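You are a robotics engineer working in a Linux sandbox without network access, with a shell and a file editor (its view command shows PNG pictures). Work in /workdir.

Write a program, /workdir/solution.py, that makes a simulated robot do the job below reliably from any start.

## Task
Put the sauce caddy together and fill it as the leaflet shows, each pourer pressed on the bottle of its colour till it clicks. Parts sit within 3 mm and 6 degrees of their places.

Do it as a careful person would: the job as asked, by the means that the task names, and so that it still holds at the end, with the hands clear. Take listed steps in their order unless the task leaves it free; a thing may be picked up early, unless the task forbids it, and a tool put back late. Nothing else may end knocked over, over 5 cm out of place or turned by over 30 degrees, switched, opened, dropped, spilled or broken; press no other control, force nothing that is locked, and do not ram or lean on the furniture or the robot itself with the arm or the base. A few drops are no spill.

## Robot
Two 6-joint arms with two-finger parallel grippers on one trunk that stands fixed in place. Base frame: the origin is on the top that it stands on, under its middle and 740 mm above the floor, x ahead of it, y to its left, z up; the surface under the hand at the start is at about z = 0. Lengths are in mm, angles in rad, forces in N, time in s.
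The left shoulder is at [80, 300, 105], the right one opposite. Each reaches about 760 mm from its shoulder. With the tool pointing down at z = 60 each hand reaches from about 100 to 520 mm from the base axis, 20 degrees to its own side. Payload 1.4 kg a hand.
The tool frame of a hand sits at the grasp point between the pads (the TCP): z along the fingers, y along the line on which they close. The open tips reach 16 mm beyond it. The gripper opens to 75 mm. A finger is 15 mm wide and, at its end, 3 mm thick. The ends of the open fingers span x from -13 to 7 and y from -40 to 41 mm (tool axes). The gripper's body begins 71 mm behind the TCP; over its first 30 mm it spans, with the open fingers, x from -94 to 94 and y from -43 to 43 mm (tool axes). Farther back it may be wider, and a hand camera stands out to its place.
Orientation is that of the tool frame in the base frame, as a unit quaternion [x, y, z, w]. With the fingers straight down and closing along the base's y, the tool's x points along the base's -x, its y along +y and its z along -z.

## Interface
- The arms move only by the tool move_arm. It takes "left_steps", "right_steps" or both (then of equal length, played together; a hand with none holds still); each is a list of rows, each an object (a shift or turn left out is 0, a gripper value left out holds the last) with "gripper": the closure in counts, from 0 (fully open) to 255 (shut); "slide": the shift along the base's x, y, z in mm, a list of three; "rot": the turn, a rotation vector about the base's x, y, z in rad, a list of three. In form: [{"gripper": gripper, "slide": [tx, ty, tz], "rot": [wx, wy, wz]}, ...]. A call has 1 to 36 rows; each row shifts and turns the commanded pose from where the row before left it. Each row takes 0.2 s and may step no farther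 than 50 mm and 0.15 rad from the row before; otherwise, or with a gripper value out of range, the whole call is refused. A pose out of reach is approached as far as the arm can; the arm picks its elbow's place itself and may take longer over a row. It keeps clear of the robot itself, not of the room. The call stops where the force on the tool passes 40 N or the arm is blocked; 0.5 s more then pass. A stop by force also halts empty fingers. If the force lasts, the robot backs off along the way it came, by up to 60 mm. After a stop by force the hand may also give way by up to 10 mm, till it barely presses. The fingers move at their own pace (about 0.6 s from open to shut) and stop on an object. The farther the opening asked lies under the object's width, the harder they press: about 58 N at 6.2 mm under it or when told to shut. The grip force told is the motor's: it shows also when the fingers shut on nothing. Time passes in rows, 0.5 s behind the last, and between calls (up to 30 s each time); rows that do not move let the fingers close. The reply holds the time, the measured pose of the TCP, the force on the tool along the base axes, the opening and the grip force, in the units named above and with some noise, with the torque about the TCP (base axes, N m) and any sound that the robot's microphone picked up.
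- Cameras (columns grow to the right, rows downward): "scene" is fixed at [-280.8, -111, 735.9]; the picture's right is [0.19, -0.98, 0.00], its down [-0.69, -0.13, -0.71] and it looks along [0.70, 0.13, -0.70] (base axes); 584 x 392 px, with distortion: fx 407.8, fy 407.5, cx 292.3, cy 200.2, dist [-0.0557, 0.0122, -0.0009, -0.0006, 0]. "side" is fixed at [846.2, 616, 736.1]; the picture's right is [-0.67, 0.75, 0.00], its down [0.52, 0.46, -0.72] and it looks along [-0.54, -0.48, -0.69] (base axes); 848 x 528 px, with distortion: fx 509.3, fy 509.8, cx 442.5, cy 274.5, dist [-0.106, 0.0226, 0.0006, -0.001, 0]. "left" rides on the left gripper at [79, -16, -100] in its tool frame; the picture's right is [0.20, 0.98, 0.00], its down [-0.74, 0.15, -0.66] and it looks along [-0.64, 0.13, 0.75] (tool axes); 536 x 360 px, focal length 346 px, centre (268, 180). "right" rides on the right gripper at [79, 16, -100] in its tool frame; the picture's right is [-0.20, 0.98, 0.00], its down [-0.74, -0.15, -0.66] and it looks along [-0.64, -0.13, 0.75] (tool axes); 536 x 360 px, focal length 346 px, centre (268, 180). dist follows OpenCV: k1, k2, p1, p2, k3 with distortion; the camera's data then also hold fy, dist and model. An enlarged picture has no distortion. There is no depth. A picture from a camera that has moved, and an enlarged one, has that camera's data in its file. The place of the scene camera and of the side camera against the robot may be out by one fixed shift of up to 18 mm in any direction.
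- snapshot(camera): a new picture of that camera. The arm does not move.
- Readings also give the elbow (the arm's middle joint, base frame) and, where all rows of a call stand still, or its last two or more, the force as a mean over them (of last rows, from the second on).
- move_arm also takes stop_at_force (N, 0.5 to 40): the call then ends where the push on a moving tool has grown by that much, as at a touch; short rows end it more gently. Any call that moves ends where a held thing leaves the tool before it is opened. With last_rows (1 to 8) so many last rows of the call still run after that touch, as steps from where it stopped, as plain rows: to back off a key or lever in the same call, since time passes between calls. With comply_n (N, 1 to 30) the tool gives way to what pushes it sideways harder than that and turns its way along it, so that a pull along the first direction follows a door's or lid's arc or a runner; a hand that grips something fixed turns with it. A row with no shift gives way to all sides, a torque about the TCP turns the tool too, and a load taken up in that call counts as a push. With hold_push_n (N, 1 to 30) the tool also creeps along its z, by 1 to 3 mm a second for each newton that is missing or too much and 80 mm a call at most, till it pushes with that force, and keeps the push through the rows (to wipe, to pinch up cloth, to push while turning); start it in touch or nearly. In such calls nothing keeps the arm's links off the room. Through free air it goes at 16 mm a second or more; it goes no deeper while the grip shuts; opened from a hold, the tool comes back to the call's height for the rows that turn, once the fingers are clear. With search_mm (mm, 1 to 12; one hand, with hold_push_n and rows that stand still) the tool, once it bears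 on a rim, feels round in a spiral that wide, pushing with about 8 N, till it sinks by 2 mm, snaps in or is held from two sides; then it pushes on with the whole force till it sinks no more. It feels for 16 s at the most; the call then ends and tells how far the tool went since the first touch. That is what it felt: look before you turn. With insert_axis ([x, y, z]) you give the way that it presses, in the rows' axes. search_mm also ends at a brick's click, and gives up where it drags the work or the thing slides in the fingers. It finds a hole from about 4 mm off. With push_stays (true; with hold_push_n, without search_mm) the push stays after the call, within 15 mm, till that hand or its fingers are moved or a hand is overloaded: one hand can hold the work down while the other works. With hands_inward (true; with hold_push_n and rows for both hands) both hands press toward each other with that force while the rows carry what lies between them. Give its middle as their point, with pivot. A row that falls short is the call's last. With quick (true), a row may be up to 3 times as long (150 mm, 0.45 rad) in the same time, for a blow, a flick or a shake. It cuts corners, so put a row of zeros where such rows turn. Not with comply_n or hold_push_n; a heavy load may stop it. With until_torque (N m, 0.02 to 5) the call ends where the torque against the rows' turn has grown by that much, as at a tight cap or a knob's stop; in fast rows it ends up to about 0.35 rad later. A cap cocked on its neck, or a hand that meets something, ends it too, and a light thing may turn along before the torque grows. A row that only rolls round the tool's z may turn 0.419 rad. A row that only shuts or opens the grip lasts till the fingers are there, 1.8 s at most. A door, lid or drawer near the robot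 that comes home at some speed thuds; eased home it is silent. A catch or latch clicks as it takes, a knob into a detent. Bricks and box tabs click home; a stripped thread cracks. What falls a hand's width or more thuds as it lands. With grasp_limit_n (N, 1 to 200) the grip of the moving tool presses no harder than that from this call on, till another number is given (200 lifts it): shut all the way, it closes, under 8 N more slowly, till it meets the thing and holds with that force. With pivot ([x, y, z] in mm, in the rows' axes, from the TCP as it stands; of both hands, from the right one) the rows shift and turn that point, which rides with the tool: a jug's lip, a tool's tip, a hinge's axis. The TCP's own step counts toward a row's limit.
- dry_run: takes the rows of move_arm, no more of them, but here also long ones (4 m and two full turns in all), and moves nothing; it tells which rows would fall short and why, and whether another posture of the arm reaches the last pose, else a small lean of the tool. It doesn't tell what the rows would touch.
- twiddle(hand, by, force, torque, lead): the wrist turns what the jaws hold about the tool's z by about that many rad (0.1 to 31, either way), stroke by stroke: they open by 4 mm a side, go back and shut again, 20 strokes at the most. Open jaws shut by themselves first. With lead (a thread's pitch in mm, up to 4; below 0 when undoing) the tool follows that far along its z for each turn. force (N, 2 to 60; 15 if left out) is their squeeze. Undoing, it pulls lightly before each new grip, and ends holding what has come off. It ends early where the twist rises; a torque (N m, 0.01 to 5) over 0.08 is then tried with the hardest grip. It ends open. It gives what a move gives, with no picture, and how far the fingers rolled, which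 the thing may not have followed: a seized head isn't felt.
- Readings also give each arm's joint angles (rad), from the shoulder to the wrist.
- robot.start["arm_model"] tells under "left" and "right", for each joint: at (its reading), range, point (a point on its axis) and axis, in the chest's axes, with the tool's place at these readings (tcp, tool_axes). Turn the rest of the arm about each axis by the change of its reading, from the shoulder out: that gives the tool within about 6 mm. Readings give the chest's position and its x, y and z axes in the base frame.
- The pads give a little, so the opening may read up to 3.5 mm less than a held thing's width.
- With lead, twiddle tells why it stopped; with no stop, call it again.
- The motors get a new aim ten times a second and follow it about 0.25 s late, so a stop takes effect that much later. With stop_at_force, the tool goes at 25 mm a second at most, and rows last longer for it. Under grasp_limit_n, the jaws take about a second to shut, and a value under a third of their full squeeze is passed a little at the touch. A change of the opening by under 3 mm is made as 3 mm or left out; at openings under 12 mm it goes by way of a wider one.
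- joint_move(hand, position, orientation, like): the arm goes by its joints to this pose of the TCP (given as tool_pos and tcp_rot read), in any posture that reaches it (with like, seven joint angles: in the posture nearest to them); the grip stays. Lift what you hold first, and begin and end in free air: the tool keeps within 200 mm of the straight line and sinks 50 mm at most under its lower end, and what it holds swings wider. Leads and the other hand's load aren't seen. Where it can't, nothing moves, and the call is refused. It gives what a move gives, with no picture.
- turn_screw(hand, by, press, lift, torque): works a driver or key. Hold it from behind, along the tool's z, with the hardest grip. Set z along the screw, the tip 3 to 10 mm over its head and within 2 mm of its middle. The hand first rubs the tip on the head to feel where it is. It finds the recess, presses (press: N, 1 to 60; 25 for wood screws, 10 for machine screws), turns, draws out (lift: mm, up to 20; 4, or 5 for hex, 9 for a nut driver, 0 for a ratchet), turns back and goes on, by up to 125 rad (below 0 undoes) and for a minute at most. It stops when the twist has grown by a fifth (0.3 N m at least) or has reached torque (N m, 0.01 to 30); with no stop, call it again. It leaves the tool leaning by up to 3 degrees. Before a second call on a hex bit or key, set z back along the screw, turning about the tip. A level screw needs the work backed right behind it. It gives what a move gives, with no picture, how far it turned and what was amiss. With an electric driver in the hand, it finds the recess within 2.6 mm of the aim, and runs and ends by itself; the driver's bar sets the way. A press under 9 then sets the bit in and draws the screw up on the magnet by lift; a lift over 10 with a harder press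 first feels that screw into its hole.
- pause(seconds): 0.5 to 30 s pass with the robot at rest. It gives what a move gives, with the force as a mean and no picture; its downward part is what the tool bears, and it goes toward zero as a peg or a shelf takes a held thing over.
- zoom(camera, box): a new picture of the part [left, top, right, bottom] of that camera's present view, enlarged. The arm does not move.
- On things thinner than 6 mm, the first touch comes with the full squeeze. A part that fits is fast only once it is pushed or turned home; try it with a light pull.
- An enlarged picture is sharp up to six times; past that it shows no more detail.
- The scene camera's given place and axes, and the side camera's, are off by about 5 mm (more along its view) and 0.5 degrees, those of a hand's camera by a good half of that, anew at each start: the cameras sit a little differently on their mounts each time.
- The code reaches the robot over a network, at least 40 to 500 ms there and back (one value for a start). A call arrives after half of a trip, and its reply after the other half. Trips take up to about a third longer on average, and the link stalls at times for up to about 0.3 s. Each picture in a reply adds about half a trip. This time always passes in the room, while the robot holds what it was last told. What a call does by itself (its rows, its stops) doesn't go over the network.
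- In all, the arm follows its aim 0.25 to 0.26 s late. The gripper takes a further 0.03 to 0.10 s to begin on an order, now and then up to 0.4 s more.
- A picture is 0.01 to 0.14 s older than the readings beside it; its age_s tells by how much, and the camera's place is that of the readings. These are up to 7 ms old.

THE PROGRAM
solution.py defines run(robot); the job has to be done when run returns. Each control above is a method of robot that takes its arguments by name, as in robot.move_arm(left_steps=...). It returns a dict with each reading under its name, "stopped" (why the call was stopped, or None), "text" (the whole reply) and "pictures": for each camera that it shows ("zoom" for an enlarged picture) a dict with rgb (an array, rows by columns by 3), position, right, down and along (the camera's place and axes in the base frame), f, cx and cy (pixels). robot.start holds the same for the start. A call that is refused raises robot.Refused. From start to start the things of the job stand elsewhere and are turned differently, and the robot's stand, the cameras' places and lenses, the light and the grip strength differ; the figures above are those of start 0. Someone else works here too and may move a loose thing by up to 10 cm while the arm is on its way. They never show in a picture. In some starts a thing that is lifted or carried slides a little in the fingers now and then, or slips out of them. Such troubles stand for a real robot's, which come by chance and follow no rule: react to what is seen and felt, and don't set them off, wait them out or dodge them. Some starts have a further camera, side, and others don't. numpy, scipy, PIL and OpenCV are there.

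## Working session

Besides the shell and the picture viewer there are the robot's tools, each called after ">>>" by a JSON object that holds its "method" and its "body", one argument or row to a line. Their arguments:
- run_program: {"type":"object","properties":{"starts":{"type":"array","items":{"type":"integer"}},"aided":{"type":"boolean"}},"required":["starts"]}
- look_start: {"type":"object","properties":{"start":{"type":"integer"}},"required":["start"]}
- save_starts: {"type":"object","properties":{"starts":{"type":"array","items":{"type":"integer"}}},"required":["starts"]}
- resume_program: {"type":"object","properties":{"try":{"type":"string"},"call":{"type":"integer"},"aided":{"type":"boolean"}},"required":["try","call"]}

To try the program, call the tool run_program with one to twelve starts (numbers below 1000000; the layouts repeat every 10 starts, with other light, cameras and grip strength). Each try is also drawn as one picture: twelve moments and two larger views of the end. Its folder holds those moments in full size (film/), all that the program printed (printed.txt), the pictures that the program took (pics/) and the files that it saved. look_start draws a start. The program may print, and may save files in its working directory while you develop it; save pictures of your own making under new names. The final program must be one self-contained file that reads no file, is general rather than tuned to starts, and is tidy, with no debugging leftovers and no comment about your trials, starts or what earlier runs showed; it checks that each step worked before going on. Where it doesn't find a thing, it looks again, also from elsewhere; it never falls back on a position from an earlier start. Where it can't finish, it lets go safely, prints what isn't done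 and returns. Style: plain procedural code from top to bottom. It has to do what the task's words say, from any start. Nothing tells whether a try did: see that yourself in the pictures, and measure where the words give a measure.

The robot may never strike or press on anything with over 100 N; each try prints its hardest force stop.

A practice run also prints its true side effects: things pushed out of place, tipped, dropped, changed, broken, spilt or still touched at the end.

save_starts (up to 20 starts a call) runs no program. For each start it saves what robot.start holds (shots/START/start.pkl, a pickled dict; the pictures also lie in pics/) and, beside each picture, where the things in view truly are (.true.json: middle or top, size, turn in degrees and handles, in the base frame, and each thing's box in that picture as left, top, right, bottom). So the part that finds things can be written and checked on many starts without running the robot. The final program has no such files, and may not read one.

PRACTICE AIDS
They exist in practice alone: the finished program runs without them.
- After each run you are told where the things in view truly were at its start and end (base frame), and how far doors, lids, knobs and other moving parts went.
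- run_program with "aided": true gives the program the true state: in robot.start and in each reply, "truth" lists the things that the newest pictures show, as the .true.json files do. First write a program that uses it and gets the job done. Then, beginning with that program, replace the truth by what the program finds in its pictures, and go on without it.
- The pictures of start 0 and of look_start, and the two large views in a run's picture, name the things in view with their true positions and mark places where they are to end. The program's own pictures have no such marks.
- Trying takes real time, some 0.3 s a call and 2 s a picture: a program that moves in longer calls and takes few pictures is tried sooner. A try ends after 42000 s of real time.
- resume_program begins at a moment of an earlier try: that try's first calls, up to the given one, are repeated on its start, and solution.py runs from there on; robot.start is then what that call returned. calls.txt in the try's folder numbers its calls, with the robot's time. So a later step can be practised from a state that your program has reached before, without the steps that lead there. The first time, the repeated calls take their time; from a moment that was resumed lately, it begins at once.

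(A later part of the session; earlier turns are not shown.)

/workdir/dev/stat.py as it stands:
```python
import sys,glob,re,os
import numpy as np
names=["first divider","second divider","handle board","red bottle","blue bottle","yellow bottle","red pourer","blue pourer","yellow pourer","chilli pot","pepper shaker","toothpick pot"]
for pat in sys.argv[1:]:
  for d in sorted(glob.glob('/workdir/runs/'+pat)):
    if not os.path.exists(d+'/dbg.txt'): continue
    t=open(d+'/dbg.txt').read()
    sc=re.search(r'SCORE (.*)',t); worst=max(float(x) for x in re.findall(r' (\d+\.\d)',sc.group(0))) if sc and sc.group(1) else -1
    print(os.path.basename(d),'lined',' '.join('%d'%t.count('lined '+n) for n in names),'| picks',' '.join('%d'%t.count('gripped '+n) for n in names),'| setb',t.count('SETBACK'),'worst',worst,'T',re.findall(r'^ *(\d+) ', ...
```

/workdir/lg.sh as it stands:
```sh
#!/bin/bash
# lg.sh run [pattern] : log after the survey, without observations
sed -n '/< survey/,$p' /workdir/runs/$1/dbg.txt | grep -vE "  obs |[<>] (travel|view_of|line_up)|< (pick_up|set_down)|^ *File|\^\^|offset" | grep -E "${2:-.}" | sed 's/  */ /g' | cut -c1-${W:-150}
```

>>> {"method": "run_program", "body": {
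  "starts": [130,131,132,133,134,135,136,137,138,139,143,147],
  "aided": true
}}

```text
start 130: the program ran to its end; ended at 889 s after 752 calls; force stops 0; side effects: none; picture: runs/029_start130/film.png
truly, at the start (base frame, mm): caddy middle [515.0, 100.0, 23.0], turned 48.0 degrees; divider middle [514.0, 443.0, 25.0], turned -157.0 degrees; divider middle [537.0, 388.0, 25.0], turned -157.0 degrees; handle board middle [560.0, 333.0, 80.0], turned -157.0 degrees; soy bottle middle [426.0, -61.0, 52.0], turned 59.0 degrees; vinegar bottle middle [196.0, -35.0, 52.0], turned 80.0 degrees; oil bottle middle [136.0, -142.0, 52.0], turned -58.0 degrees; chilli pot middle [23.0, 153.0, 39.0], turned -118.0 degrees; pepper shaker middle [165.0, 55.0, 39.0], turned -43.0 degrees; toothpick pot middle [301.0, 27.0, 35.0], turned -32.0 degrees; red pourer middle [290.0, 288.0, 15.0], turned -61.0 degrees; blue pourer middle [153.0, 206.0, 15.0], turned -45.0 degrees; yellow pourer middle [342.0, -16.0, 15.0], turned -40.0 degrees; divider holder middle [537.0, 388.0, 9.0], turned -157.0 degrees; leaflet middle [610.0, -106.0, 133.0], turned -135.0 degrees
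truly, at the end (base frame, mm): caddy middle [366.0, 161.0, 23.0], turned 17.0 degrees; divider middle [338.0, 153.0, 26.0], turned 107.0 degrees; divider middle [394.0, 170.0, 26.0], turned 107.0 degrees; handle board middle [365.0, 162.0, 81.0], turned -163.0 degrees; soy bottle middle [301.0, 172.0, 58.0], turned 76.0 degrees; vinegar bottle middle [357.0, 189.0, 58.0], turned 127.0 degrees; oil bottle middle [413.0, 207.0, 58.0], turned -1.0 degrees; chilli pot middle [318.0, 116.0, 45.0], turned -82.0 degrees; pepper shaker middle [374.0, 134.0, 45.0], turned -16.0 degrees; toothpick pot middle [431.0, 151.0, 41.0], turned -15.0 degrees; red pourer middle [301.0, 172.0, 112.0], turned -84.0 degrees; blue pourer middle [357.0, 189.0, 112.0], turned 0.0 degrees; yellow pourer middle [413.0, 207.0, 112.0], turned 27.0 degrees
The caddy is put together and filled.

start 131: the program ran to its end; ended at 1025 s after 950 calls; force stops 0; side effects: none; picture: runs/029_start131/film.png
truly, at the start (base frame, mm): caddy middle [453.0, -60.0, 23.0], turned 30.0 degrees; divider middle [747.0, -49.0, 25.0], turned 166.0 degrees; divider middle [732.0, -108.0, 25.0], turned 166.0 degrees; handle board middle [717.0, -166.0, 80.0], turned 166.0 degrees; soy bottle middle [89.0, -8.0, 52.0], turned -177.0 degrees; vinegar bottle middle [249.0, 49.0, 52.0], turned -118.0 degrees; oil bottle middle [201.0, -106.0, 52.0], turned -159.0 degrees; chilli pot middle [273.0, -204.0, 39.0], turned -128.0 degrees; pepper shaker middle [365.0, 96.0, 39.0], turned 12.0 degrees; toothpick pot middle [71.0, -101.0, 35.0], turned -26.0 degrees; red pourer middle [272.0, 159.0, 15.0], turned 152.0 degrees; blue pourer middle [544.0, 77.0, 15.0], turned 118.0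 degrees; yellow pourer middle [272.0, -36.0, 15.0], turned 123.0 degrees; leaflet middle [514.0, -360.0, 133.0], turned -178.0 degrees; divider holder middle [732.0, -108.0, 9.0], turned 166.0 degrees
truly, at the end (base frame, mm): caddy middle [429.0, -28.0, 23.0], turned 8.0 degrees; divider middle [400.0, -32.0, 26.0], turned -82.0 degrees; divider middle [458.0, -24.0, 26.0], turned -82.0 degrees; handle board middle [429.0, -27.0, 81.0], turned -172.0 degrees; soy bottle middle [363.0, -3.0, 58.0], turned -127.0 degrees; vinegar bottle middle [423.0, 4.0, 58.0], turned -92.0 degrees; oil bottle middle [482.0, 5.0, 58.0], turned -118.0 degrees; chilli pot middle [375.0, -69.0, 45.0], turned -137.0 degrees; pepper shaker middle [429.0, -54.0, 45.0], turned 121.0 degrees; toothpick pot middle [488.0, -46.0, 41.0], turned -61.0 degrees; red pourer middle [363.0, -3.0, 112.0], turned 141.0 degrees; blue pourer middle [423.0, 4.0, 112.0], turned 104.0 degrees; yellow pourer middle [482.0, 5.0, 112.0], turned 4.0 degrees
Gave up: the toothpick pot is out of reach
Not done: toothpick pot

start 132: the program ran to its end; ended at 928 s after 622 calls; force stops 0; side effects: none; picture: runs/029_start132/film.png
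truly, at the start (base frame, mm): caddy middle [334.0, 119.0, 23.0], turned 121.0 degrees; divider middle [508.0, 488.0, 25.0], turned -153.0 degrees; divider middle [535.0, 435.0, 25.0], turned -153.0 degrees; handle board middle [562.0, 381.0, 80.0], turned -153.0 degrees; soy bottle middle [436.0, 13.0, 52.0], turned 124.0 degrees; vinegar bottle middle [53.0, -70.0, 52.0], turned -40.0 degrees; oil bottle middle [455.0, 277.0, 52.0], turned 172.0 degrees; chilli pot middle [246.0, 28.0, 39.0], turned 139.0 degrees; pepper shaker middle [178.0, -92.0, 39.0], turned 116.0 degrees; toothpick pot middle [255.0, 328.0, 35.0], turned 64.0 degrees; red pourer middle [158.0, -10.0, 15.0], turned -81.0 degrees; blue pourer middle [348.0, 323.0, 15.0], turned 151.0 degrees; yellow pourer middle [351.0, -93.0, 15.0], turned 53.0 degrees; leaflet middle [567.0, -70.0, 133.0], turned -137.0 degrees; divider holder middle [535.0, 435.0, 9.0], turned -153.0 degrees
truly, at the end (base frame, mm): caddy middle [335.0, 119.0, 23.0], turned 121.0 degrees; divider middle [350.0, 94.0, 26.0], turned -148.0 degrees; divider middle [319.0, 144.0, 26.0], turned -148.0 degrees; handle board middle [335.0, 119.0, 81.0], turned 121.0 degrees; soy bottle middle [339.0, 52.0, 58.0], turned 125.0 degrees; vinegar bottle middle [309.0, 103.0, 58.0], turned -169.0 degrees; oil bottle middle [279.0, 154.0, 58.0], turned 133.0 degrees; chilli pot middle [390.0, 84.0, 45.0], turned -179.0 degrees; pepper shaker middle [359.0, 135.0, 45.0], turned 128.0 degrees; toothpick pot middle [328.0, 185.0, 41.0], turned 56.0 degrees; red pourer middle [339.0, 52.0, 112.0], turned -30.0 degrees; blue pourer middle [309.0, 103.0, 112.0], turned 92.0 degrees; yellow pourer middle [279.0, 154.0, 112.0], turned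 84.0 degrees
The caddy is put together and filled.

start 133: the program ran to its end; ended at 1178 s after 859 calls; force stops 0; side effects: none; picture: runs/029_start133/film.png
truly, at the start (base frame, mm): caddy middle [437.0, 26.0, 23.0], turned -89.0 degrees; divider middle [715.0, 93.0, 25.0], turned 166.0 degrees; divider middle [701.0, 34.0, 25.0], turned 166.0 degrees; handle board middle [686.0, -24.0, 80.0], turned 166.0 degrees; soy bottle middle [306.0, -21.0, 52.0], turned 30.0 degrees; vinegar bottle middle [316.0, 73.0, 52.0], turned 111.0 degrees; oil bottle middle [211.0, -113.0, 52.0], turned -89.0 degrees; chilli pot middle [384.0, 201.0, 39.0], turned -35.0 degrees; pepper shaker middle [232.0, 119.0, 39.0], turned -113.0 degrees; toothpick pot middle [21.0, -151.0, 35.0], turned -124.0 degrees; red pourer middle [1.0, 92.0, 15.0], turned -65.0 degrees; blue pourer middle [160.0, 131.0, 15.0], turned 91.0 degrees; yellow pourer middle [185.0, 4.0, 15.0], turned -152.0 degrees; leaflet middle [354.0, -351.0, 133.0], turned -174.0 degrees; divider holder middle [701.0, 34.0, 9.0], turned 166.0 degrees
truly, at the end (base frame, mm): caddy middle [365.0, -128.0, 23.0], turned -135.0 degrees; divider middle [386.0, -108.0, 26.0], turned 135.0 degrees; divider middle [344.0, -149.0, 26.0], turned 135.0 degrees; handle board middle [365.0, -129.0, 81.0], turned -135.0 degrees; soy bottle middle [428.0, -109.0, 58.0], turned 4.0 degrees; vinegar bottle middle [386.0, -151.0, 58.0], turned 95.0 degrees; oil bottle middle [344.0, -192.0, 58.0], turned -122.0 degrees; chilli pot middle [386.0, -66.0, 45.0], turned -60.0 degrees; pepper shaker middle [344.0, -107.0, 45.0], turned -149.0 degrees; toothpick pot middle [302.0, -150.0,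 41.0], turned 149.0 degrees; red pourer middle [428.0, -109.0, 112.0], turned -170.0 degrees; blue pourer middle [386.0, -151.0, 112.0], turned -174.0 degrees; yellow pourer middle [344.0, -192.0, 112.0], turned 153.0 degrees; leaflet middle [354.0, -351.0, 133.0], turned -174.0 degrees
The caddy is put together and filled.

start 134: the program ran to its end; ended at 1004 s after 799 calls; force stops 0; side effects: none; picture: runs/029_start134/film.png
truly, at the start (base frame, mm): caddy middle [404.0, -106.0, 23.0], turned 50.0 degrees; divider middle [637.0, 119.0, 25.0], turned 176.0 degrees; divider middle [633.0, 59.0, 25.0], turned 176.0 degrees; handle board middle [629.0, -1.0, 80.0], turned 176.0 degrees; soy bottle middle [28.0, 104.0, 52.0], turned -68.0 degrees; vinegar bottle middle [242.0, -210.0, 52.0], turned -19.0 degrees; oil bottle middle [213.0, -121.0, 52.0], turned -84.0 degrees; chilli pot middle [190.0, 15.0, 39.0], turned 32.0 degrees; pepper shaker middle [46.0, -101.0, 39.0], turned -23.0 degrees; toothpick pot middle [347.0, 115.0, 35.0], turned -76.0 degrees; red pourer middle [258.0, 86.0, 15.0], turned -36.0 degrees; blue pourer middle [179.0, 78.0, 15.0], turned -166.0 degrees; yellow pourer middle [489.0, 119.0, 15.0], turned 116.0 degrees; leaflet middle [521.0, -377.0, 133.0], turned -176.0 degrees; divider holder middle [633.0, 59.0, 9.0], turned 176.0 degrees
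truly, at the end (base frame, mm): caddy middle [340.0, -103.0, 23.0], turned 72.0 degrees; divider middle [330.0, -131.0, 26.0], turned 162.0 degrees; divider middle [348.0, -74.0, 26.0], turned 162.0 degrees; handle board middle [339.0, -103.0, 81.0], turned 72.0 degrees; soy bottle middle [294.0, -149.0, 58.0], turned 104.0 degrees; vinegar bottle middle [311.0, -94.0, 58.0], turned 3.0 degrees; oil bottle middle [329.0, -38.0, 58.0], turned -81.0 degrees; chilli pot middle [349.0, -167.0, 45.0], turned 14.0 degrees; pepper shaker middle [367.0, -111.0, 45.0], turned -80.0 degrees; toothpick pot middle [386.0, -55.0, 41.0], turned -82.0 degrees; red pourer middle [294.0, -149.0, 112.0], turned -83.0 degrees; blue pourer middle [311.0, -94.0, 112.0], turned 176.0 degrees; yellow pourer middle [329.0, -38.0, 112.0], turned 89.0 degrees
The caddy is put together and filled.

start 135: the program ran to its end; ended at 1845 s after 1279 calls; force stops 0; side effects: none; picture: runs/029_start135/film.png
truly, at the start (base frame, mm): caddy middle [428.0, 27.0, 23.0], turned -177.0 degrees; divider middle [640.0, 167.0, 25.0], turned -158.0 degrees; divider middle [662.0, 112.0, 25.0], turned -158.0 degrees; handle board middle [685.0, 56.0, 80.0], turned -158.0 degrees; soy bottle middle [289.0, -153.0, 52.0], turned -91.0 degrees; vinegar bottle middle [190.0, -256.0, 52.0], turned 95.0 degrees; oil bottle middle [201.0, -113.0, 52.0], turned 130.0 degrees; chilli pot middle [235.0, 41.0, 39.0], turned -162.0 degrees; pepper shaker middle [88.0, 87.0, 39.0], turned -136.0 degrees; toothpick pot middle [283.0, -57.0, 35.0], turned -60.0 degrees; red pourer middle [316.0, 301.0, 15.0], turned 126.0 degrees; blue pourer middle [410.0, 210.0, 15.0], turned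 -11.0 degrees; yellow pourer middle [204.0, -50.0, 15.0], turned 98.0 degrees; leaflet middle [567.0, -286.0, 133.0], turned -172.0 degrees; divider holder middle [662.0, 112.0, 9.0], turned -158.0 degrees
truly, at the end (base frame, mm): caddy middle [373.0, 75.0, 23.0], turned 135.0 degrees; divider middle [393.0, 55.0, 26.0], turned -135.0 degrees; divider middle [351.0, 96.0, 26.0], turned -134.0 degrees; handle board middle [373.0, 75.0, 81.0], turned 135.0 degrees; soy bottle middle [394.0, 15.0, 58.0], turned -86.0 degrees; vinegar bottle middle [351.0, 53.0, 58.0], turned -169.0 degrees; oil bottle middle [310.0, 94.0, 58.0], turned 156.0 degrees; chilli pot middle [435.0, 54.0, 45.0], turned -69.0 degrees; pepper shaker middle [393.0, 96.0, 45.0], turned -71.0 degrees; toothpick pot middle [352.0, 136.0, 41.0], turned -98.0 degrees; red pourer middle [394.0, 15.0, 112.0], turned 64.0 degrees; blue pourer middle [351.0, 53.0, 112.0], turned -114.0 degrees; yellow pourer middle [310.0, 94.0, 112.0], turned 113.0 degrees
The caddy is put together and filled.

start 136: the program ran to its end; ended at 1123 s after 794 calls; force stops 0; side effects: none; picture: runs/029_start136/film.png
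truly, at the start (base frame, mm): caddy middle [455.0, 135.0, 23.0], turned 41.0 degrees; divider middle [491.0, 481.0, 25.0], turned -146.0 degrees; divider middle [525.0, 431.0, 25.0], turned -146.0 degrees; handle board middle [558.0, 381.0, 80.0], turned -146.0 degrees; soy bottle middle [146.0, 165.0, 52.0], turned -23.0 degrees; vinegar bottle middle [348.0, -230.0, 52.0], turned 59.0 degrees; oil bottle middle [172.0, -4.0, 52.0], turned 85.0 degrees; chilli pot middle [211.0, 58.0, 39.0], turned 53.0 degrees; pepper shaker middle [380.0, 323.0, 39.0], turned 126.0 degrees; toothpick pot middle [455.0, -185.0, 35.0], turned 93.0 degrees; red pourer middle [66.0, 147.0, 15.0], turned -40.0 degrees; blue pourer middle [345.0, 28.0, 15.0], turned -77.0 degrees; yellow pourer middle [420.0, -123.0, 15.0], turned 139.0 degrees; divider holder middle [525.0, 431.0, 9.0], turned -146.0 degrees; leaflet middle [689.0, -2.0, 133.0], turned -143.0 degrees
truly, at the end (base frame, mm): caddy middle [367.0, 181.0, 23.0], turned -32.0 degrees; divider middle [342.0, 196.0, 26.0], turned -122.0 degrees; divider middle [392.0, 165.0, 26.0], turned -122.0 degrees; handle board middle [368.0, 181.0, 81.0], turned 148.0 degrees; soy bottle middle [333.0, 236.0, 58.0], turned 38.0 degrees; vinegar bottle middle [382.0, 205.0, 58.0], turned 83.0 degrees; oil bottle middle [432.0, 176.0, 58.0], turned 164.0 degrees; chilli pot middle [302.0, 187.0, 45.0], turned 92.0 degrees; pepper shaker middle [352.0, 156.0, 45.0], turned 65.0 degrees; toothpick pot middle [402.0, 126.0, 41.0], turned 142.0 degrees; red pourer middle [333.0, 236.0, 112.0], turned 78.0 degrees; blue pourer middle [382.0, 205.0, 112.0], turned -49.0 degrees; yellow pourer middle [432.0, 176.0, 112.0], turned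 -162.0 degrees
The caddy is put together and filled.

start 137: the program ran to its end; ended at 1286 s after 1095 calls; force stops 0; side effects: none; picture: runs/029_start137/film.png
truly, at the start (base frame, mm): caddy middle [401.0, -17.0, 23.0], turned 173.0 degrees; divider middle [725.0, 81.0, 25.0], turned 173.0 degrees; divider middle [717.0, 22.0, 25.0], turned 173.0 degrees; handle board middle [710.0, -38.0, 80.0], turned 173.0 degrees; soy bottle middle [575.0, -59.0, 52.0], turned -152.0 degrees; vinegar bottle middle [-64.0, -125.0, 52.0], turned -42.0 degrees; oil bottle middle [348.0, 111.0, 52.0], turned 15.0 degrees; chilli pot middle [181.0, -169.0, 39.0], turned -90.0 degrees; pepper shaker middle [117.0, -83.0, 39.0], turned -52.0 degrees; toothpick pot middle [204.0, 13.0, 35.0], turned -160.0 degrees; red pourer middle [53.0, 99.0, 15.0], turned 154.0 degrees; blue pourer middle [371.0, -143.0, 15.0], turned -154.0 degrees; yellow pourer middle [357.0, 223.0, 15.0], turned -7.0 degrees; leaflet middle [428.0, -352.0, 133.0], turned 178.0 degrees; divider holder middle [717.0, 22.0, 9.0], turned 173.0 degrees; steamer lid middle [900.0, -353.0, 89.0], turned 174.0 degrees
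truly, at the end (base frame, mm): caddy middle [403.0, -15.0, 23.0], turned 173.0 degrees; divider middle [432.0, -19.0, 26.0], turned 83.0 degrees; divider middle [374.0, -12.0, 26.0], turned 83.0 degrees; handle board middle [404.0, -15.0, 81.0], turned 173.0 degrees; soy bottle middle [457.0, -52.0, 58.0], turned -91.0 degrees; vinegar bottle middle [398.0, -44.0, 58.0], turned -159.0 degrees; oil bottle middle [342.0, -36.0, 58.0], turned -11.0 degrees; chilli pot middle [465.0, 6.0, 45.0], turned -58.0 degrees; pepper shaker middle [407.0, 13.0, 45.0], turned 2.0 degrees; toothpick pot middle [348.0, 20.0, 41.0], turned -168.0 degrees; red pourer middle [457.0, -52.0, 112.0], turned 77.0 degrees; blue pourer middle [398.0, -44.0, 112.0], turned -151.0 degrees; yellow pourer middle [342.0, -36.0, 112.0], turned -53.0 degrees; leaflet middle [428.0, -352.0, 133.0], turned 178.0 degrees
The caddy is put together and filled.

start 138: the program ran to its end; ended at 787 s after 638 calls; force stops 0; side effects: none; picture: runs/029_start138/film.png
truly, at the start (base frame, mm): caddy middle [293.0, 331.0, 23.0], turned -14.0 degrees; divider middle [566.0, 444.0, 25.0], turned -139.0 degrees; divider middle [605.0, 399.0, 25.0], turned -139.0 degrees; handle board middle [645.0, 354.0, 80.0], turned -139.0 degrees; soy bottle middle [185.0, -228.0, 52.0], turned 48.0 degrees; vinegar bottle middle [400.0, -38.0, 52.0], turned -152.0 degrees; oil bottle middle [390.0, 84.0, 52.0], turned -141.0 degrees; chilli pot middle [241.0, 0.0, 39.0], turned 52.0 degrees; pepper shaker middle [446.0, 29.0, 39.0], turned 134.0 degrees; toothpick pot middle [470.0, 131.0, 35.0], turned -105.0 degrees; red pourer middle [170.0, 98.0, 15.0], turned -116.0 degrees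; blue pourer middle [345.0, -130.0, 15.0], turned 115.0 degrees; yellow pourer middle [268.0, 137.0, 15.0], turned 103.0 degrees; divider holder middle [605.0, 399.0, 9.0], turned -139.0 degrees; leaflet middle [584.0, -125.0, 133.0], turned -136.0 degrees
truly, at the end (base frame, mm): caddy middle [293.0, 331.0, 23.0], turned -15.0 degrees; divider middle [264.0, 338.0, 26.0], turned -105.0 degrees; divider middle [322.0, 324.0, 26.0], turned -105.0 degrees; handle board middle [293.0, 331.0, 81.0], turned 165.0 degrees; soy bottle middle [244.0, 374.0, 58.0], turned 73.0 degrees; vinegar bottle middle [301.0, 359.0, 58.0], turned -106.0 degrees; oil bottle middle [357.0, 345.0, 58.0], turned -86.0 degrees; chilli pot middle [230.0, 317.0, 45.0], turned 127.0 degrees; pepper shaker middle [286.0, 304.0, 45.0], turned 179.0 degrees; toothpick pot middle [342.0, 288.0, 41.0], turned -29.0 degrees; red pourer middle [244.0, 374.0, 112.0], turned -31.0 degrees; blue pourer middle [301.0, 359.0, 112.0], turned -119.0 degrees; yellow pourer middle [357.0, 345.0, 112.0], turned 149.0 degrees
The caddy is put together and filled.

start 139: the program ran to its end; ended at 1090 s after 753 calls; force stops 0; side effects: none; picture: runs/029_start139/film.png
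truly, at the start (base frame, mm): caddy middle [360.0, 129.0, 23.0], turned -56.0 degrees; divider middle [573.0, -75.0, 25.0], turned 172.0 degrees; divider middle [564.0, -134.0, 25.0], turned 172.0 degrees; handle board middle [556.0, -194.0, 80.0], turned 172.0 degrees; soy bottle middle [247.0, -195.0, 52.0], turned -156.0 degrees; vinegar bottle middle [65.0, -136.0, 52.0], turned -40.0 degrees; oil bottle middle [261.0, -118.0, 52.0], turned 24.0 degrees; chilli pot middle [-17.0, -217.0, 39.0], turned -143.0 degrees; pepper shaker middle [161.0, -56.0, 39.0], turned -10.0 degrees; toothpick pot middle [359.0, -107.0, 35.0], turned 80.0 degrees; red pourer middle [190.0, 109.0, 15.0], turned 178.0 degrees; blue pourer middle [143.0, 215.0, 15.0], turned -14.0 degrees; yellow pourer middle [294.0, -56.0, 15.0], turned 6.0 degrees; leaflet middle [352.0, -403.0, 133.0], turned 177.0 degrees; divider holder middle [564.0, -134.0, 9.0], turned 172.0 degrees
truly, at the end (base frame, mm): caddy middle [322.0, 91.0, 23.0], turned 5.0 degrees; divider middle [293.0, 88.0, 26.0], turned -85.0 degrees; divider middle [352.0, 93.0, 26.0], turned -85.0 degrees; handle board middle [322.0, 91.0, 81.0], turned -175.0 degrees; soy bottle middle [261.0, 114.0, 58.0], turned -131.0 degrees; vinegar bottle middle [319.0, 121.0, 58.0], turned 14.0 degrees; oil bottle middle [377.0, 125.0, 58.0], turned 39.0 degrees; chilli pot middle [267.0, 55.0, 45.0], turned -18.0 degrees; pepper shaker middle [325.0, 61.0, 45.0], turned 66.0 degrees; toothpick pot middle [383.0, 67.0, 41.0], turned 95.0 degrees; red pourer middle [261.0, 114.0, 112.0], turned -86.0 degrees; blue pourer middle [319.0, 121.0, 112.0], turned 31.0 degrees; yellow pourer middle [377.0, 125.0, 112.0], turned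 62.0 degrees; leaflet middle [352.0, -403.0, 133.0], turned 177.0 degrees
The caddy is put together and filled.

start 143: the program ran to its end; ended at 1315 s after 901 calls; force stops 0; side effects: none; picture: runs/029_start143/film.png
truly, at the start (base frame, mm): caddy middle [437.0, 26.0, 23.0], turned -89.0 degrees; divider middle [715.0, 93.0, 25.0], turned 166.0 degrees; divider middle [701.0, 34.0, 25.0], turned 166.0 degrees; handle board middle [686.0, -24.0, 80.0], turned 166.0 degrees; soy bottle middle [306.0, -21.0, 52.0], turned 30.0 degrees; vinegar bottle middle [316.0, 73.0, 52.0], turned 111.0 degrees; oil bottle middle [211.0, -113.0, 52.0], turned -89.0 degrees; chilli pot middle [384.0, 201.0, 39.0], turned -35.0 degrees; pepper shaker middle [232.0, 119.0, 39.0], turned -113.0 degrees; toothpick pot middle [21.0, -151.0, 35.0], turned -124.0 degrees; red pourer middle [1.0, 92.0, 15.0], turned -65.0 degrees; blue pourer middle [160.0, 131.0, 15.0], turned 91.0 degrees; yellow pourer middle [185.0, 4.0, 15.0], turned -152.0 degrees; leaflet middle [354.0, -351.0, 133.0], turned -174.0 degrees; divider holder middle [701.0, 34.0, 9.0], turned 166.0 degrees
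truly, at the end (base frame, mm): caddy middle [349.0, -52.0, 23.0], turned -151.0 degrees; divider middle [375.0, -38.0, 26.0], turned 119.0 degrees; divider middle [323.0, -67.0, 26.0], turned 119.0 degrees; handle board middle [349.0, -52.0, 81.0], turned -151.0 degrees; soy bottle middle [414.0, -50.0, 58.0], turned -1.0 degrees; vinegar bottle middle [363.0, -79.0, 58.0], turned 31.0 degrees; oil bottle middle [310.0, -106.0, 58.0], turned -99.0 degrees; chilli pot middle [386.0, 1.0, 45.0], turned -56.0 degrees; pepper shaker middle [334.0, -28.0, 45.0], turned -175.0 degrees; toothpick pot middle [282.0, -56.0, 41.0], turned -54.0 degrees; red pourer middle [414.0, -50.0, 112.0], turned -6.0 degrees; blue pourer middle [363.0, -79.0, 112.0], turned 40.0 degrees; yellow pourer middle [310.0, -106.0, 112.0], turned 178.0 degrees; leaflet middle [354.0, -351.0, 133.0], turned -174.0 degrees
The caddy is put together and filled.

start 147: the program ran to its end; ended at 1817 s after 1214 calls; force stops 0; side effects: none; picture: runs/029_start147/film.png
truly, at the start (base frame, mm): caddy middle [401.0, -17.0, 23.0], turned 173.0 degrees; divider middle [725.0, 81.0, 25.0], turned 173.0 degrees; divider middle [717.0, 22.0, 25.0], turned 173.0 degrees; handle board middle [710.0, -38.0, 80.0], turned 173.0 degrees; soy bottle middle [575.0, -59.0, 52.0], turned -152.0 degrees; vinegar bottle middle [-64.0, -125.0, 52.0], turned -42.0 degrees; oil bottle middle [348.0, 111.0, 52.0], turned 15.0 degrees; chilli pot middle [181.0, -169.0, 39.0], turned -90.0 degrees; pepper shaker middle [117.0, -83.0, 39.0], turned -52.0 degrees; toothpick pot middle [204.0, 13.0, 35.0], turned -160.0 degrees; red pourer middle [53.0, 99.0, 15.0], turned 154.0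 degrees; blue pourer middle [371.0, -143.0, 15.0], turned -154.0 degrees; yellow pourer middle [357.0, 223.0, 15.0], turned -7.0 degrees; leaflet middle [428.0, -353.0, 133.0], turned 178.0 degrees; divider holder middle [717.0, 22.0, 9.0], turned 173.0 degrees
truly, at the end (base frame, mm): caddy middle [400.0, -15.0, 23.0], turned 173.0 degrees; divider middle [429.0, -19.0, 26.0], turned 83.0 degrees; divider middle [371.0, -12.0, 26.0], turned 83.0 degrees; handle board middle [399.0, -15.0, 81.0], turned 173.0 degrees; soy bottle middle [455.0, -51.0, 58.0], turned -90.0 degrees; vinegar bottle middle [397.0, -43.0, 58.0], turned -131.0 degrees; oil bottle middle [337.0, -37.0, 58.0], turned -13.0 degrees; chilli pot middle [461.0, 6.0, 45.0], turned -63.0 degrees; pepper shaker middle [405.0, 13.0, 45.0], turned 0.0 degrees; toothpick pot middle [347.0, 23.0, 41.0], turned -168.0 degrees; red pourer middle [455.0, -51.0, 112.0], turned 84.0 degrees; blue pourer middle [397.0, -43.0, 112.0], turned -151.0 degrees; yellow pourer middle [337.0, -37.0, 112.0], turned -54.0 degrees; leaflet middle [428.0, -353.0, 133.0], turned 178.0 degrees
The caddy is put together and filled.
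```

```bash
cd /workdir; ls runs/029_start131 | grep -v '^p[0-9]'; for r in runs/029_start*; do echo $r $(grep -h SCORE $r/dbg.txt | cut -c1-150); done; cd dev; python3 stat.py '029*'
```

```text
calls.txt
dbg.txt
end.pkl
film
film.png
marks.pkl
pics
printed.txt
solution.py
start.pkl
survey.pkl
trace.pkl
runs/029_start130 889 SCORE fir 0.7 sec 0.4 han 1.4 red 0.1 blu 0.4 yel 1.0 red 0.5 blu 0.7 yel 1.1 chi 0.5 pep 1.4 too 1.0
runs/029_start131 968 SCORE fir 0.2 sec 0.2 han 1.0/1 red 5.3 blu 3.4 yel 4.6 red 5.3 blu 3.4 yel 4.6 chi 3.6 pep 5.2 too 4.6
runs/029_start132 928 SCORE fir 0.3 sec 0.9 han 0.0 red 1.7 blu 1.1 yel 0.5 red 1.7 blu 1.2 yel 0.7 chi 0.8 pep 1.5 too 1.9
runs/029_start133 1178 SCORE fir 0.9 sec 0.2 han 1.0 red 1.9 blu 2.1 yel 1.4 red 2.0 blu 2.2 yel 1.5 chi 0.6 pep 0.2 too 1.2
runs/029_start134 1004 SCORE fir 0.9 sec 1.5 han 1.0 red 1.0 blu 1.0 yel 1.2 red 1.2 blu 1.1 yel 1.3 chi 1.5 pep 1.5 too 1.0
runs/029_start135 1844 SCORE fir 1.2 sec 1.1 han 0.0 red 2.6 blu 1.6 yel 1.9 red 2.6 blu 1.7 yel 2.0 chi 0.6 pep 0.9 too 1.6/180
runs/029_start136 1123 SCORE fir 0.6 sec 0.4 han 1.0 red 1.3 blu 1.2 yel 1.4 red 1.4 blu 1.3 yel 1.5 chi 0.7 pep 0.6 too 1.4
runs/029_start137 1286 SCORE fir 0.5 sec 0.7 han 1.0 red 1.1 blu 1.4 yel 1.6 red 1.2 blu 1.5 yel 1.7 chi 1.1 pep 1.3 too 1.5
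runs/029_start138 786 SCORE fir 0.8 sec 0.8 han 0.0 red 0.8 blu 0.6 yel 1.0 red 1.0 blu 0.8 yel 1.1 chi 1.8 pep 1.6 too 0.8
runs/029_start139 1090 SCORE fir 0.6 sec 0.8 han 0.0 red 1.3 blu 0.7 yel 1.3 red 1.4 blu 0.9 yel 1.4 chi 1.9 pep 0.7 too 0.4
runs/029_start143 1314 SCORE fir 0.4 sec 0.7 han 0.0 red 1.2 blu 1.2 yel 1.7 red 1.3 blu 1.3 yel 1.8 chi 1.4 pep 1.9 too 1.6
runs/029_start147 1816 SCORE fir 0.5 sec 0.7 han 1.0 red 0.5 blu 1.4 yel 0.8 red 0.7 blu 1.5 yel 1.0 chi 1.6 pep 1.9 too 2.5
029_start130 lined 1 1 1 1 1 1 1 4 1 1 1 1 | picks 1 1 1 1 1 2 1 1 1 1 1 1 | setb 0 worst 1.4 T 889 
029_start131 lined 1 1 1 1 1 1 1 1 1 1 1 2 | picks 1 1 1 1 1 1 1 1 1 1 1 1 | setb 16 worst 5.3 T 968 
029_start132 lined 1 1 1 1 1 1 1 1 1 1 1 1 | picks 1 1 1 1 2 1 1 1 1 1 1 1 | setb 0 worst 1.9 T 928 
029_start133 lined 1 1 1 2 1 1 1 1 1 1 1 1 | picks 1 1 1 2 2 1 1 1 1 2 2 1 | setb 1 worst 2.2 T 1178 
029_start134 lined 1 1 1 1 1 1 1 2 1 1 1 1 | picks 1 1 1 3 1 1 1 1 1 1 2 2 | setb 0 worst 1.5 T 1004 
029_start135 lined 1 1 1 1 2 1 1 5 5 20 1 1 | picks 1 1 1 1 2 1 1 1 1 2 1 2 | setb 3 worst 2.6 T 1844 
029_start136 lined 1 1 1 1 2 1 4 1 1 1 1 2 | picks 1 1 1 1 3 1 1 1 1 1 1 1 | setb 0 worst 1.5 T 1123 
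029_start137 lined 1 2 1 1 1 1 1 1 5 1 1 1 | picks 1 1 1 3 2 1 1 1 1 1 2 3 | setb 0 worst 1.7 T 1286 
029_start138 lined 1 1 1 1 2 1 1 1 1 1 1 1 | picks 1 1 1 1 2 1 1 1 1 1 1 1 | setb 0 worst 1.8 T 786 
029_start139 lined 1 1 1 1 1 1 1 1 1 1 1 1 | picks 1 1 1 2 1 2 1 1 1 1 1 1 | setb 1 worst 1.9 T 1090 
029_start143 lined 1 1 1 3 2 3 1 1 2 1 3 1 | picks 1 1 1 3 4 3 1 1 1 1 3 2 | setb 0 worst 1.9 T 1314 
029_start147 lined 3 1 1 1 1 1 2 5 1 1 1 1 | picks 1 1 1 3 2 3 1 1 1 1 1 3 | setb 0 worst 2.5 T 1816 
```

```bash
cd /workdir; W=190 ./lg.sh 029_start131 'SETBACK|JUMP|SCORE|INSPECT|guess|plan|placed|DROP|FAILED|STOPPED' | head -90
```

```text
 132 plan drag caddy right cost 0.3 [] [-39.3 53.4 0. 0. -0. -23.8]
 190 plan drag holder right cost 2.1 [] [-94.7 -39.9 0. 0. 0. 17.1]
 213 plan first divider right cost 2.8 tilt 35
 269 placed first divider bel [0.1 0.1 0. ] lean 0.1 true [0.3 0.3 0. ] tilt 0 0
 269 plan second divider right cost 1.6 tilt 35
 328 placed second divider bel [ 0.3 -0.2 0.1] lean 0.1 true [ 0.7 0.7 -0. ] tilt 0 0
 328 plan handle board right cost 1.5 tilt 35
 374 placed handle board bel [-0.4 -0.2 0.1] lean 0.1 true [-1. -0. 0.] tilt 0 0
 374 plan drag holder right cost 1.6 [] [ 94.3 36.8 0. 0. 0. -16.4]
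 399 plan red bottle left cost 0.8 tilt 10
 444 placed red bottle bel [-0.9 -0. 0. ] lean 0.0 true [-1. 0.3 0. ] tilt 0 0
 444 plan blue bottle left cost 0.7 tilt 10
 483 placed blue bottle bel [-1.1 0.1 -0. ] lean 0.0 true [-0.6 -0.3 0. ] tilt 0 0
 483 plan yellow bottle left cost 1.1 tilt 20
 525 placed yellow bottle bel [-0.4 -1.3 -0. ] lean 0.0 true [-0.3 -2. 0. ] tilt 0 0
 525 plan red pourer left cost 0.8 tilt 20
 593 placed red bottle bel [0. 0.5 0. ] lean 0.1 true [-1. 0.4 0.1] tilt 0 0
 593 plan blue pourer left cost 1.2 tilt 20
 662 JUMP blue bottle [-1. 5. 3.] on caddy at [414.0, 24.0, 60.0] tilt 1
 674 placed blue bottle bel [-0.8 -0.3 0. ] lean 0.0 true [-1.6 -0.3 0. ] tilt 0 0
 674 plan yellow pourer left cost 1.8 tilt 30
 761 JUMP yellow bottle [-3. 4. 4.] on caddy at [471.0, 28.0, 61.0] tilt 1
 762 JUMP yellow bottle [ 1. -3.1 -4. ] on left at [470.0, 29.0, 59.0] tilt 1
 772 placed yellow bottle bel [-0.5 -0.2 0. ] lean 0.0 true [-1.3 0.1 0. ] tilt 0 0
 772 plan chilli pot right cost 1.0 tilt 0
 785 JUMP chilli pot [-34. 50. 0.] on None at [239.0, -154.0, 39.0] tilt 0
 785 SETBACK the chilli pot is not where it was
 795 plan chilli pot right cost 1.0 tilt 0
 803 JUMP chilli pot [ 34. -50.6 -0.2] on None at [239.0, -154.0, 39.0] tilt 0
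 842 placed chilli pot bel [-0.6 -1.3 0. ] lean 0.1 true [-0.4 -0.5 -0.1] tilt 0 0
 842 plan pepper shaker right cost 2.3 tilt 20
 882 JUMP pepper shaker [ 2.7 -5.4 -0.3] on right at [431.0, -56.0, 114.0] tilt 1
 904 placed pepper shaker bel [-0.8 -0.1 0. ] lean 0.1 true [ 0. 1.3 -0.1] tilt 0 0
 904 plan toothpick pot right cost 2.0 tilt 20
 930 STOPPED stopped in row 4 (right hand): touch
 945 STOPPED stopped in row 1 (right hand): touch
 955 JUMP caddy [ 12. -18. 0.] on None at [429.0, -28.0, 23.0] tilt 0
 955 JUMP first divider [ 13. -20. 0.] on caddy at [400.0, -32.0, 26.0] tilt 0
 955 JUMP second divider [ 12. -18. 0.] on caddy at [458.0, -24.0, 26.0] tilt 0
 955 JUMP handle board [ 12. -18. 0.] on caddy at [429.0, -27.0, 81.0] tilt 1
 955 JUMP chilli pot [ 14. -23. 0.] on caddy at [375.0, -69.0, 45.0] tilt 0
 955 JUMP pepper shaker [ 10. -16. 0.] on caddy at [429.0, -54.0, 45.0] tilt 1
 955 JUMP toothpick pot [ 11. -14. 0.] on caddy at [488.0, -47.0, 41.0] tilt 1
 955 JUMP red bottle [ 9. -17. 0.] on caddy at [364.0, -3.0, 58.0] tilt 0
 955 JUMP red pourer [ 9. -17. 0.] on red bottle at [364.0, -3.0, 112.0] tilt 0
 955 JUMP blue bottle [ 10. -15. 0.] on caddy at [423.0, 4.0, 58.0] tilt 0
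 955 JUMP blue pourer [ 10. -15. 0.] on blue bottle at [423.0, 4.0, 112.0] tilt 0
 955 JUMP yellow bottle [ 10. -21. 0.] on caddy at [482.0, 5.0, 58.0] tilt 0
 955 JUMP yellow pourer [ 10. -21. 0.] on yellow bottle at [482.0, 5.0, 112.0] tilt 0
 955 placed toothpick pot bel [-3.9 2.3 -0.1] lean 0.1 true [-3.4 3.5 0.1] tilt 0 0
 955 SETBACK the toothpick pot is out of reach
 962 JUMP caddy [-12.1 18.2 0. ] on None at [429.0, -28.0, 23.0] tilt 0
 962 JUMP first divider [-12.2 19.1 -0. ] on caddy at [400.0, -32.0, 26.0] tilt 0
 962 JUMP second divider [-12. 17.3 0.1] on caddy at [458.0, -24.0, 26.0] tilt 0
 962 JUMP handle board [-12.2 19.3 0. ] on caddy at [429.0, -26.0, 81.0] tilt 1
 962 JUMP chilli pot [-13.2 19.9 -0. ] on caddy at [375.0, -69.0, 45.0] tilt 0
 962 JUMP pepper shaker [-13. 18.1 0. ] on caddy at [429.0, -54.0, 45.0] tilt 0
 962 JUMP toothpick pot [-9. 15.1 0.3] on caddy at [488.0, -46.0, 41.0] tilt 0
 962 JUMP red bottle [-12.4 20.1 -0.1] on caddy at [363.0, -3.0, 58.0] tilt 0
 962 JUMP red pourer [-12.5 20.1 -0.1] on red bottle at [363.0, -3.0, 112.0] tilt 0
 962 JUMP blue bottle [-11.2 18.4 0. ] on caddy at [423.0, 4.0, 58.0] tilt 0
 962 JUMP blue pourer [-11.3 18.4 0. ] on blue bottle at [423.0, 4.0, 112.0] tilt 0
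 962 JUMP yellow bottle [-11. 16.6 0.1] on caddy at [482.0, 5.0, 58.0] tilt 0
 962 JUMP yellow pourer [-11.1 16.6 0.1] on yellow bottle at [482.0, 5.0, 112.0] tilt 0
 968 SETBACK the toothpick pot is out of reach
 968 SETBACK the toothpick pot is out of reach
 968 SETBACK the toothpick pot is out of reach
 968 SETBACK the toothpick pot is out of reach
 968 SETBACK the toothpick pot is out of reach
 968 SETBACK the toothpick pot is out of reach
 968 SETBACK the toothpick pot is out of reach
 968 SETBACK the toothpick pot is out of reach
 968 SETBACK the toothpick pot is out of reach
 968 SETBACK the toothpick pot is out of reach
 968 SETBACK the toothpick pot is out of reach
 968 SETBACK the toothpick pot is out of reach
 968 SETBACK the toothpick pot is out of reach
 968 SETBACK the toothpick pot is out of reach
 968 SCORE fir 0.2 sec 0.2 han 1.0/1 red 5.3 blu 3.4 yel 4.6 red 5.3 blu 3.4 yel 4.6 chi 3.6 pep 5.2 too 4.6
```

```bash
cd /workdir; sed -n '/ 904 plan toothpick/,$p' runs/029_start131/dbg.txt | grep -v JUMP | sed 's/  */ /g' | cut -c1-170 | head -90
```

```text
 904 plan toothpick pot right cost 2.0 tilt 20
 904 > pick_up toothpick pot right
 906 > travel right
 911 < travel True cpu 0.2
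 911 obs 206 right toothpick pot OK sup 0.77 d2 6 n 173 step [-0.2 0.3 -1.8 -0.1 0.1 -0. ] sig [1.3 1.3 1.1]
 918 gripped toothpick pot width 43.3 force 34.4
 919 < pick_up None cpu 0.3
 919 > lead_in toothpick pot caddy
 919 > travel right
 926 < travel True cpu 0.4
 926 obs 208 scene caddy OK sup 0.83 d2 0 n 374 step [-0.2 0.1 -0.1 -0. 0. 0. ] sig [1.3 0.8 1.3]
 926 obs 209 side caddy OK sup 0.86 d2 0 n 223 step [-0.2 0.2 0.3 0. -0. -0. ] sig [0.8 0.9 1.4]
 926 obs 207 right toothpick pot OK sup 0.85 d2 5 n 136 step [ 0.8 0.4 0.9 0.5 -0. 0. ] sig [1. 0.9 1.1]
 926 obs 208 scene toothpick pot OK sup 0.86 d2 14 n 134 step [ 3. -1.2 0.3 0.1 -0.1 -0.3] sig [1.1 3.2 2.9]
 926 obs 209 side toothpick pot OK sup 0.84 d2 7 n 62 step [-0.3 1.4 1.9 0. -0. -0. ] sig [4.2 0.8 4.4]
 928 lined toothpick pot bel [-0.3 -0.3 46. ] lean 0.4 true [-1.7 2.4 45.9] tilt 1 0 F [-2.5 -1.2 -1.6]
 930 STOPPED stopped in row 4 (right hand): touch
 930 lowered toothpick pot bel [-0.3 -0.5 32.7] lean 0.6 true [-1.7 1.4 31.9] tilt 1 0 F [ 0.3 0.2 -1.1]
 931 > view_of left
 931 > travel left
 935 < travel True cpu 0.0
 935 < view_of cpu 0.2
 935 obs 212 scene caddy OK sup 0.83 d2 0 n 380 step [-0.1 -0. -0.1 -0. 0. 0. ] sig [1.3 0.8 1.3]
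 935 obs 211 right toothpick pot OK sup 0.84 d2 1 n 134 step [-0.2 0.2 -0.1 0.2 0. 0. ] sig [0.8 0.8 1.1]
 935 obs 212 scene toothpick pot OK sup 0.85 d2 4 n 134 step [-1. -0.3 -0.1 -0.1 -0.1 0.1] sig [0.8 3.1 2.8]
 935 obs 213 left toothpick pot OK sup 0.81 d2 1 n 89 step [-0.1 -0.5 -1.3 -0.1 0.1 -0. ] sig [1.6 1.1 1.6]
 937 lined toothpick pot bel [-0.2 -0.2 46.2] lean 0.5 true [-1.7 2.3 45.9] tilt 1 0 F [-1.5 -0.2 -1.6]
 939 lowered toothpick pot bel [ 1.4 -0.5 3.4] lean 0.4 true [-0.7 2.3 3.9] tilt 1 0 F [1.5 0.2 0.2]
 939 < lead_in None cpu 1.0
 939 > set_down toothpick pot caddy
 940 obs 215 scene caddy OK sup 0.83 d2 0 n 356 step [ 0. -0. -0. -0. 0. 0.] sig [1.4 0.8 1.3]
 940 obs 214 right toothpick pot OK sup 0.82 d2 2 n 134 step [-0. -0.1 -1. 0.2 0.1 0. ] sig [0.8 0.8 1.1]
 940 obs 215 scene toothpick pot OK sup 0.86 d2 5 n 80 step [-1.4 0.5 0.6 -0. -0.1 0.1] sig [1.3 5.3 4.9]
 940 obs 216 left toothpick pot OK sup 0.81 d2 1 n 45 step [-0.7 0.2 0.4 -0. -0. 0. ] sig [2.4 0.7 2.3]
 945 STOPPED stopped in row 1 (right hand): touch
 947 seated toothpick pot bel [-0. -0.2 -0.3] lean 0.3 true [-0.7 1.3 -0.1] tilt 0 0 F [-4.8 -1.2 -1.7]
 955 obs 218 scene caddy NO sup 0.43 d2 14 n 394 step [2.5 0.6 0.8 0. 0.1 0.6] sig [1.3 0.8 1.2]
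 955 obs 217 right caddy OK sup 0.61 d2 21 n 111 step [ 1.2 0.7 0.8 0. -0. 1.3] sig [1. 0.9 0.9]
 955 obs 218 scene caddy NO sup 0.42 d2 9 n 394 step [ 4.1 0.6 -0.2 0. 0. -1.1] sig [2. 1.7 1.3]
 955 obs 217 right caddy OK sup 0.61 d2 6 n 111 step [1.2 0.8 0.8 0. 0. 1.5] sig [1.7 1.7 0.7]
 955 obs 218 scene caddy OK sup 0.80 d2 20 n 394 step [ 10.2 -19.7 -0.2 -0. 0.1 1.8] sig [5.2 5.1 1.3]
 955 obs 217 right caddy OK sup 0.72 d2 9 n 150 step [-0.5 1.2 1.2 0. 0.1 0. ] sig [0.9 0.6 0.8]
 955 obs 217 right toothpick pot NO sup 0.78 d2 30 n 116 step [-4.7 -1. -1.1 0.2 0.1 0. ] sig [1.1 1.1 1.1]
 955 obs 218 scene toothpick pot OK sup 0.78 d2 16 n 95 step [-3.4 0.4 1. -0. -0.2 0. ] sig [1.3 4.3 3.9]
 955 obs 219 left toothpick pot OK sup 0.67 d2 8 n 46 step [ 1.3 -1.3 -2.8 -0. 0.1 -0.1] sig [2.6 0.8 2.3]
 955 obs 217 right toothpick pot OK sup 0.77 d2 18 n 116 step [-4.8 -1. -1.1 0.3 0.2 0. ] sig [1.8 1.9 1.1]
 955 obs 218 scene toothpick pot OK sup 0.79 d2 6 n 93 step [ 0.8 0.4 0.3 -0. -0.1 0. ] sig [0.9 4.2 3.9]
 955 obs 219 left toothpick pot OK sup 0.67 d2 3 n 46 step [ 0.6 -0.2 -1.4 -0. 0. -0. ] sig [2.6 0.6 2.3]
 955 obs 217 right toothpick pot OK sup 0.78 d2 11 n 116 step [-4.9 -0.8 -1.2 0.5 0.3 -0. ] sig [5.1 5.1 1.2]
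 955 obs 218 scene toothpick pot OK sup 0.80 d2 6 n 93 step [ 1.1 1.1 1. -0. -0.2 0. ] sig [0.9 4.2 3.9]
 955 obs 219 left toothpick pot OK sup 0.65 d2 2 n 45 step [ 0.4 -0. -1. 0. 0. -0. ] sig [2.7 0.6 2.4]
 955 placed toothpick pot bel [-3.9 2.3 -0.1] lean 0.1 true [-3.4 3.5 0.1] tilt 0 0
 955 < set_down None cpu 1.9
 955 > choose_holder_pose
 955 < choose_holder_pose cpu 0.0
 955 > choose_caddy_pose
 955 < choose_caddy_pose cpu 0.5
 955 SETBACK the toothpick pot is out of reach
 955 > recover
 955 > travel left
 962 < travel True cpu 0.0
 962 > travel right
 968 < travel True cpu 0.1
 968 > still_there caddy
 968 obs 227 side caddy OK sup 0.82 d2 1 n 349 step [-0.1 0.2 0.4 -0.1 -0. 0. ] sig [0.9 0.9 1.4]
 968 obs 222 scene caddy OK sup 0.80 d2 1 n 343 step [ 0.4 0.1 0.4 -0.1 -0. 0. ] sig [1.2 0.6 1.2]
 968 obs 228 side caddy OK sup 0.80 d2 1 n 349 step [-0.3 0.3 0.5 -0.1 -0. -0. ] sig [0.8 0.9 1.4]
 968 obs 225 scene caddy OK sup 0.81 d2 2 n 409 step [ 0.3 0.2 0.2 -0.1 0. -0. ] sig [1.2 0.6 1.3]
 968 obs 224 scene caddy OK sup 0.80 d2 1 n 305 step [-0.1 -0.1 -0.2 0. 0. 0. ] sig [1.4 0.8 1.5]
 968 obs 223 scene caddy OK sup 0.76 d2 5 n 277 step [-0.2 -0.1 -0.1 -0.1 -0. -0. ] sig [1.4 0.6 1.5]
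 968 obs 229 side caddy OK sup 0.80 d2 1 n 112 step [ 0. 0.1 0.2 0. -0. -0. ] sig [0.8 0.8 1.3]
 968 obs 230 side caddy OK sup 0.80 d2 6 n 112 step [-0.3 0.3 0.7 -0. -0. -0. ] sig [1.8 1.6 2.9]
 968 < still_there True cpu 0.4
 968 > still_there holder
 968 obs 229 side holder OK sup 0.74 d2 1 n 584 step [ 1. -0.3 0.7 0. 0. -0. ] sig [1.8 0.7 1.7]
 968 obs 224 scene holder OK sup 0.74 d2 2 n 520 step [-0.5 -0.7 0.8 0. -0. 0. ] sig [0.5 1.2 1.5]
 968 obs 227 side holder OK sup 0.74 d2 1 n 307 step [ 0.8 -0.2 0.6 -0. 0. -0. ] sig [2.3 0.9 2.2]
 968 obs 230 side holder OK sup 0.74 d2 1 n 289 step [ 1. -0.3 0.9 0. 0. -0. ] sig [2.7 0.9 2.6]
 968 obs 225 scene holder OK sup 0.76 d2 2 n 159 step [ 0.5 1. -1.3 -0. 0. -0. ] sig [1.1 2.4 3.3]
 968 obs 229 side holder OK sup 0.74 d2 0 n 584 step [ 1. -0.3 0.7 0. -0. -0. ] sig [2.4 1.6 1.7]
 968 obs 224 scene holder OK sup 0.74 d2 2 n 521 step [-0.8 -0.6 0.7 0. -0. 0. ] sig [0.7 1.2 1.5]
 968 obs 227 side holder OK sup 0.74 d2 1 n 307 step [ 0.9 -0.1 0.6 -0. 0. -0. ] sig [2.3 0.9 2.2]
 968 obs 230 side holder OK sup 0.75 d2 1 n 289 step [ 1. -0.3 0.8 0. 0. -0. ] sig [2.7 0.9 2.6]
 968 obs 225 scene holder OK sup 0.76 d2 2 n 159 step [ 0.5 1. -1.3 -0. 0. -0. ] sig [1.1 2.4 3.3]
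 968 < still_there True cpu 0.6
 968 > still_there toothpick pot
 968 obs 222 scene toothpick pot OK sup 0.77 d2 2 n 128 step [-0. 0.8 0.5 0. -0. 0. ] sig [0.9 4.4 4.1]
 968 obs 224 scene toothpick pot OK sup 0.78 d2 1 n 128 step [ 0.1 0.7 0.4 -0. 0. 0. ] sig [0.9 4.4 4.1]
 968 obs 225 scene toothpick pot OK sup 0.78 d2 1 n 128 step [-0.3 -1.1 -1.1 0. 0. -0. ] sig [0.9 4.4 4.1]
 968 obs 229 side toothpick pot OK sup 0.77 d2 5 n 56 step [-6.6 -0.6 7.4 0. 0. 0. ] sig [4.9 0.6 5.3]
```

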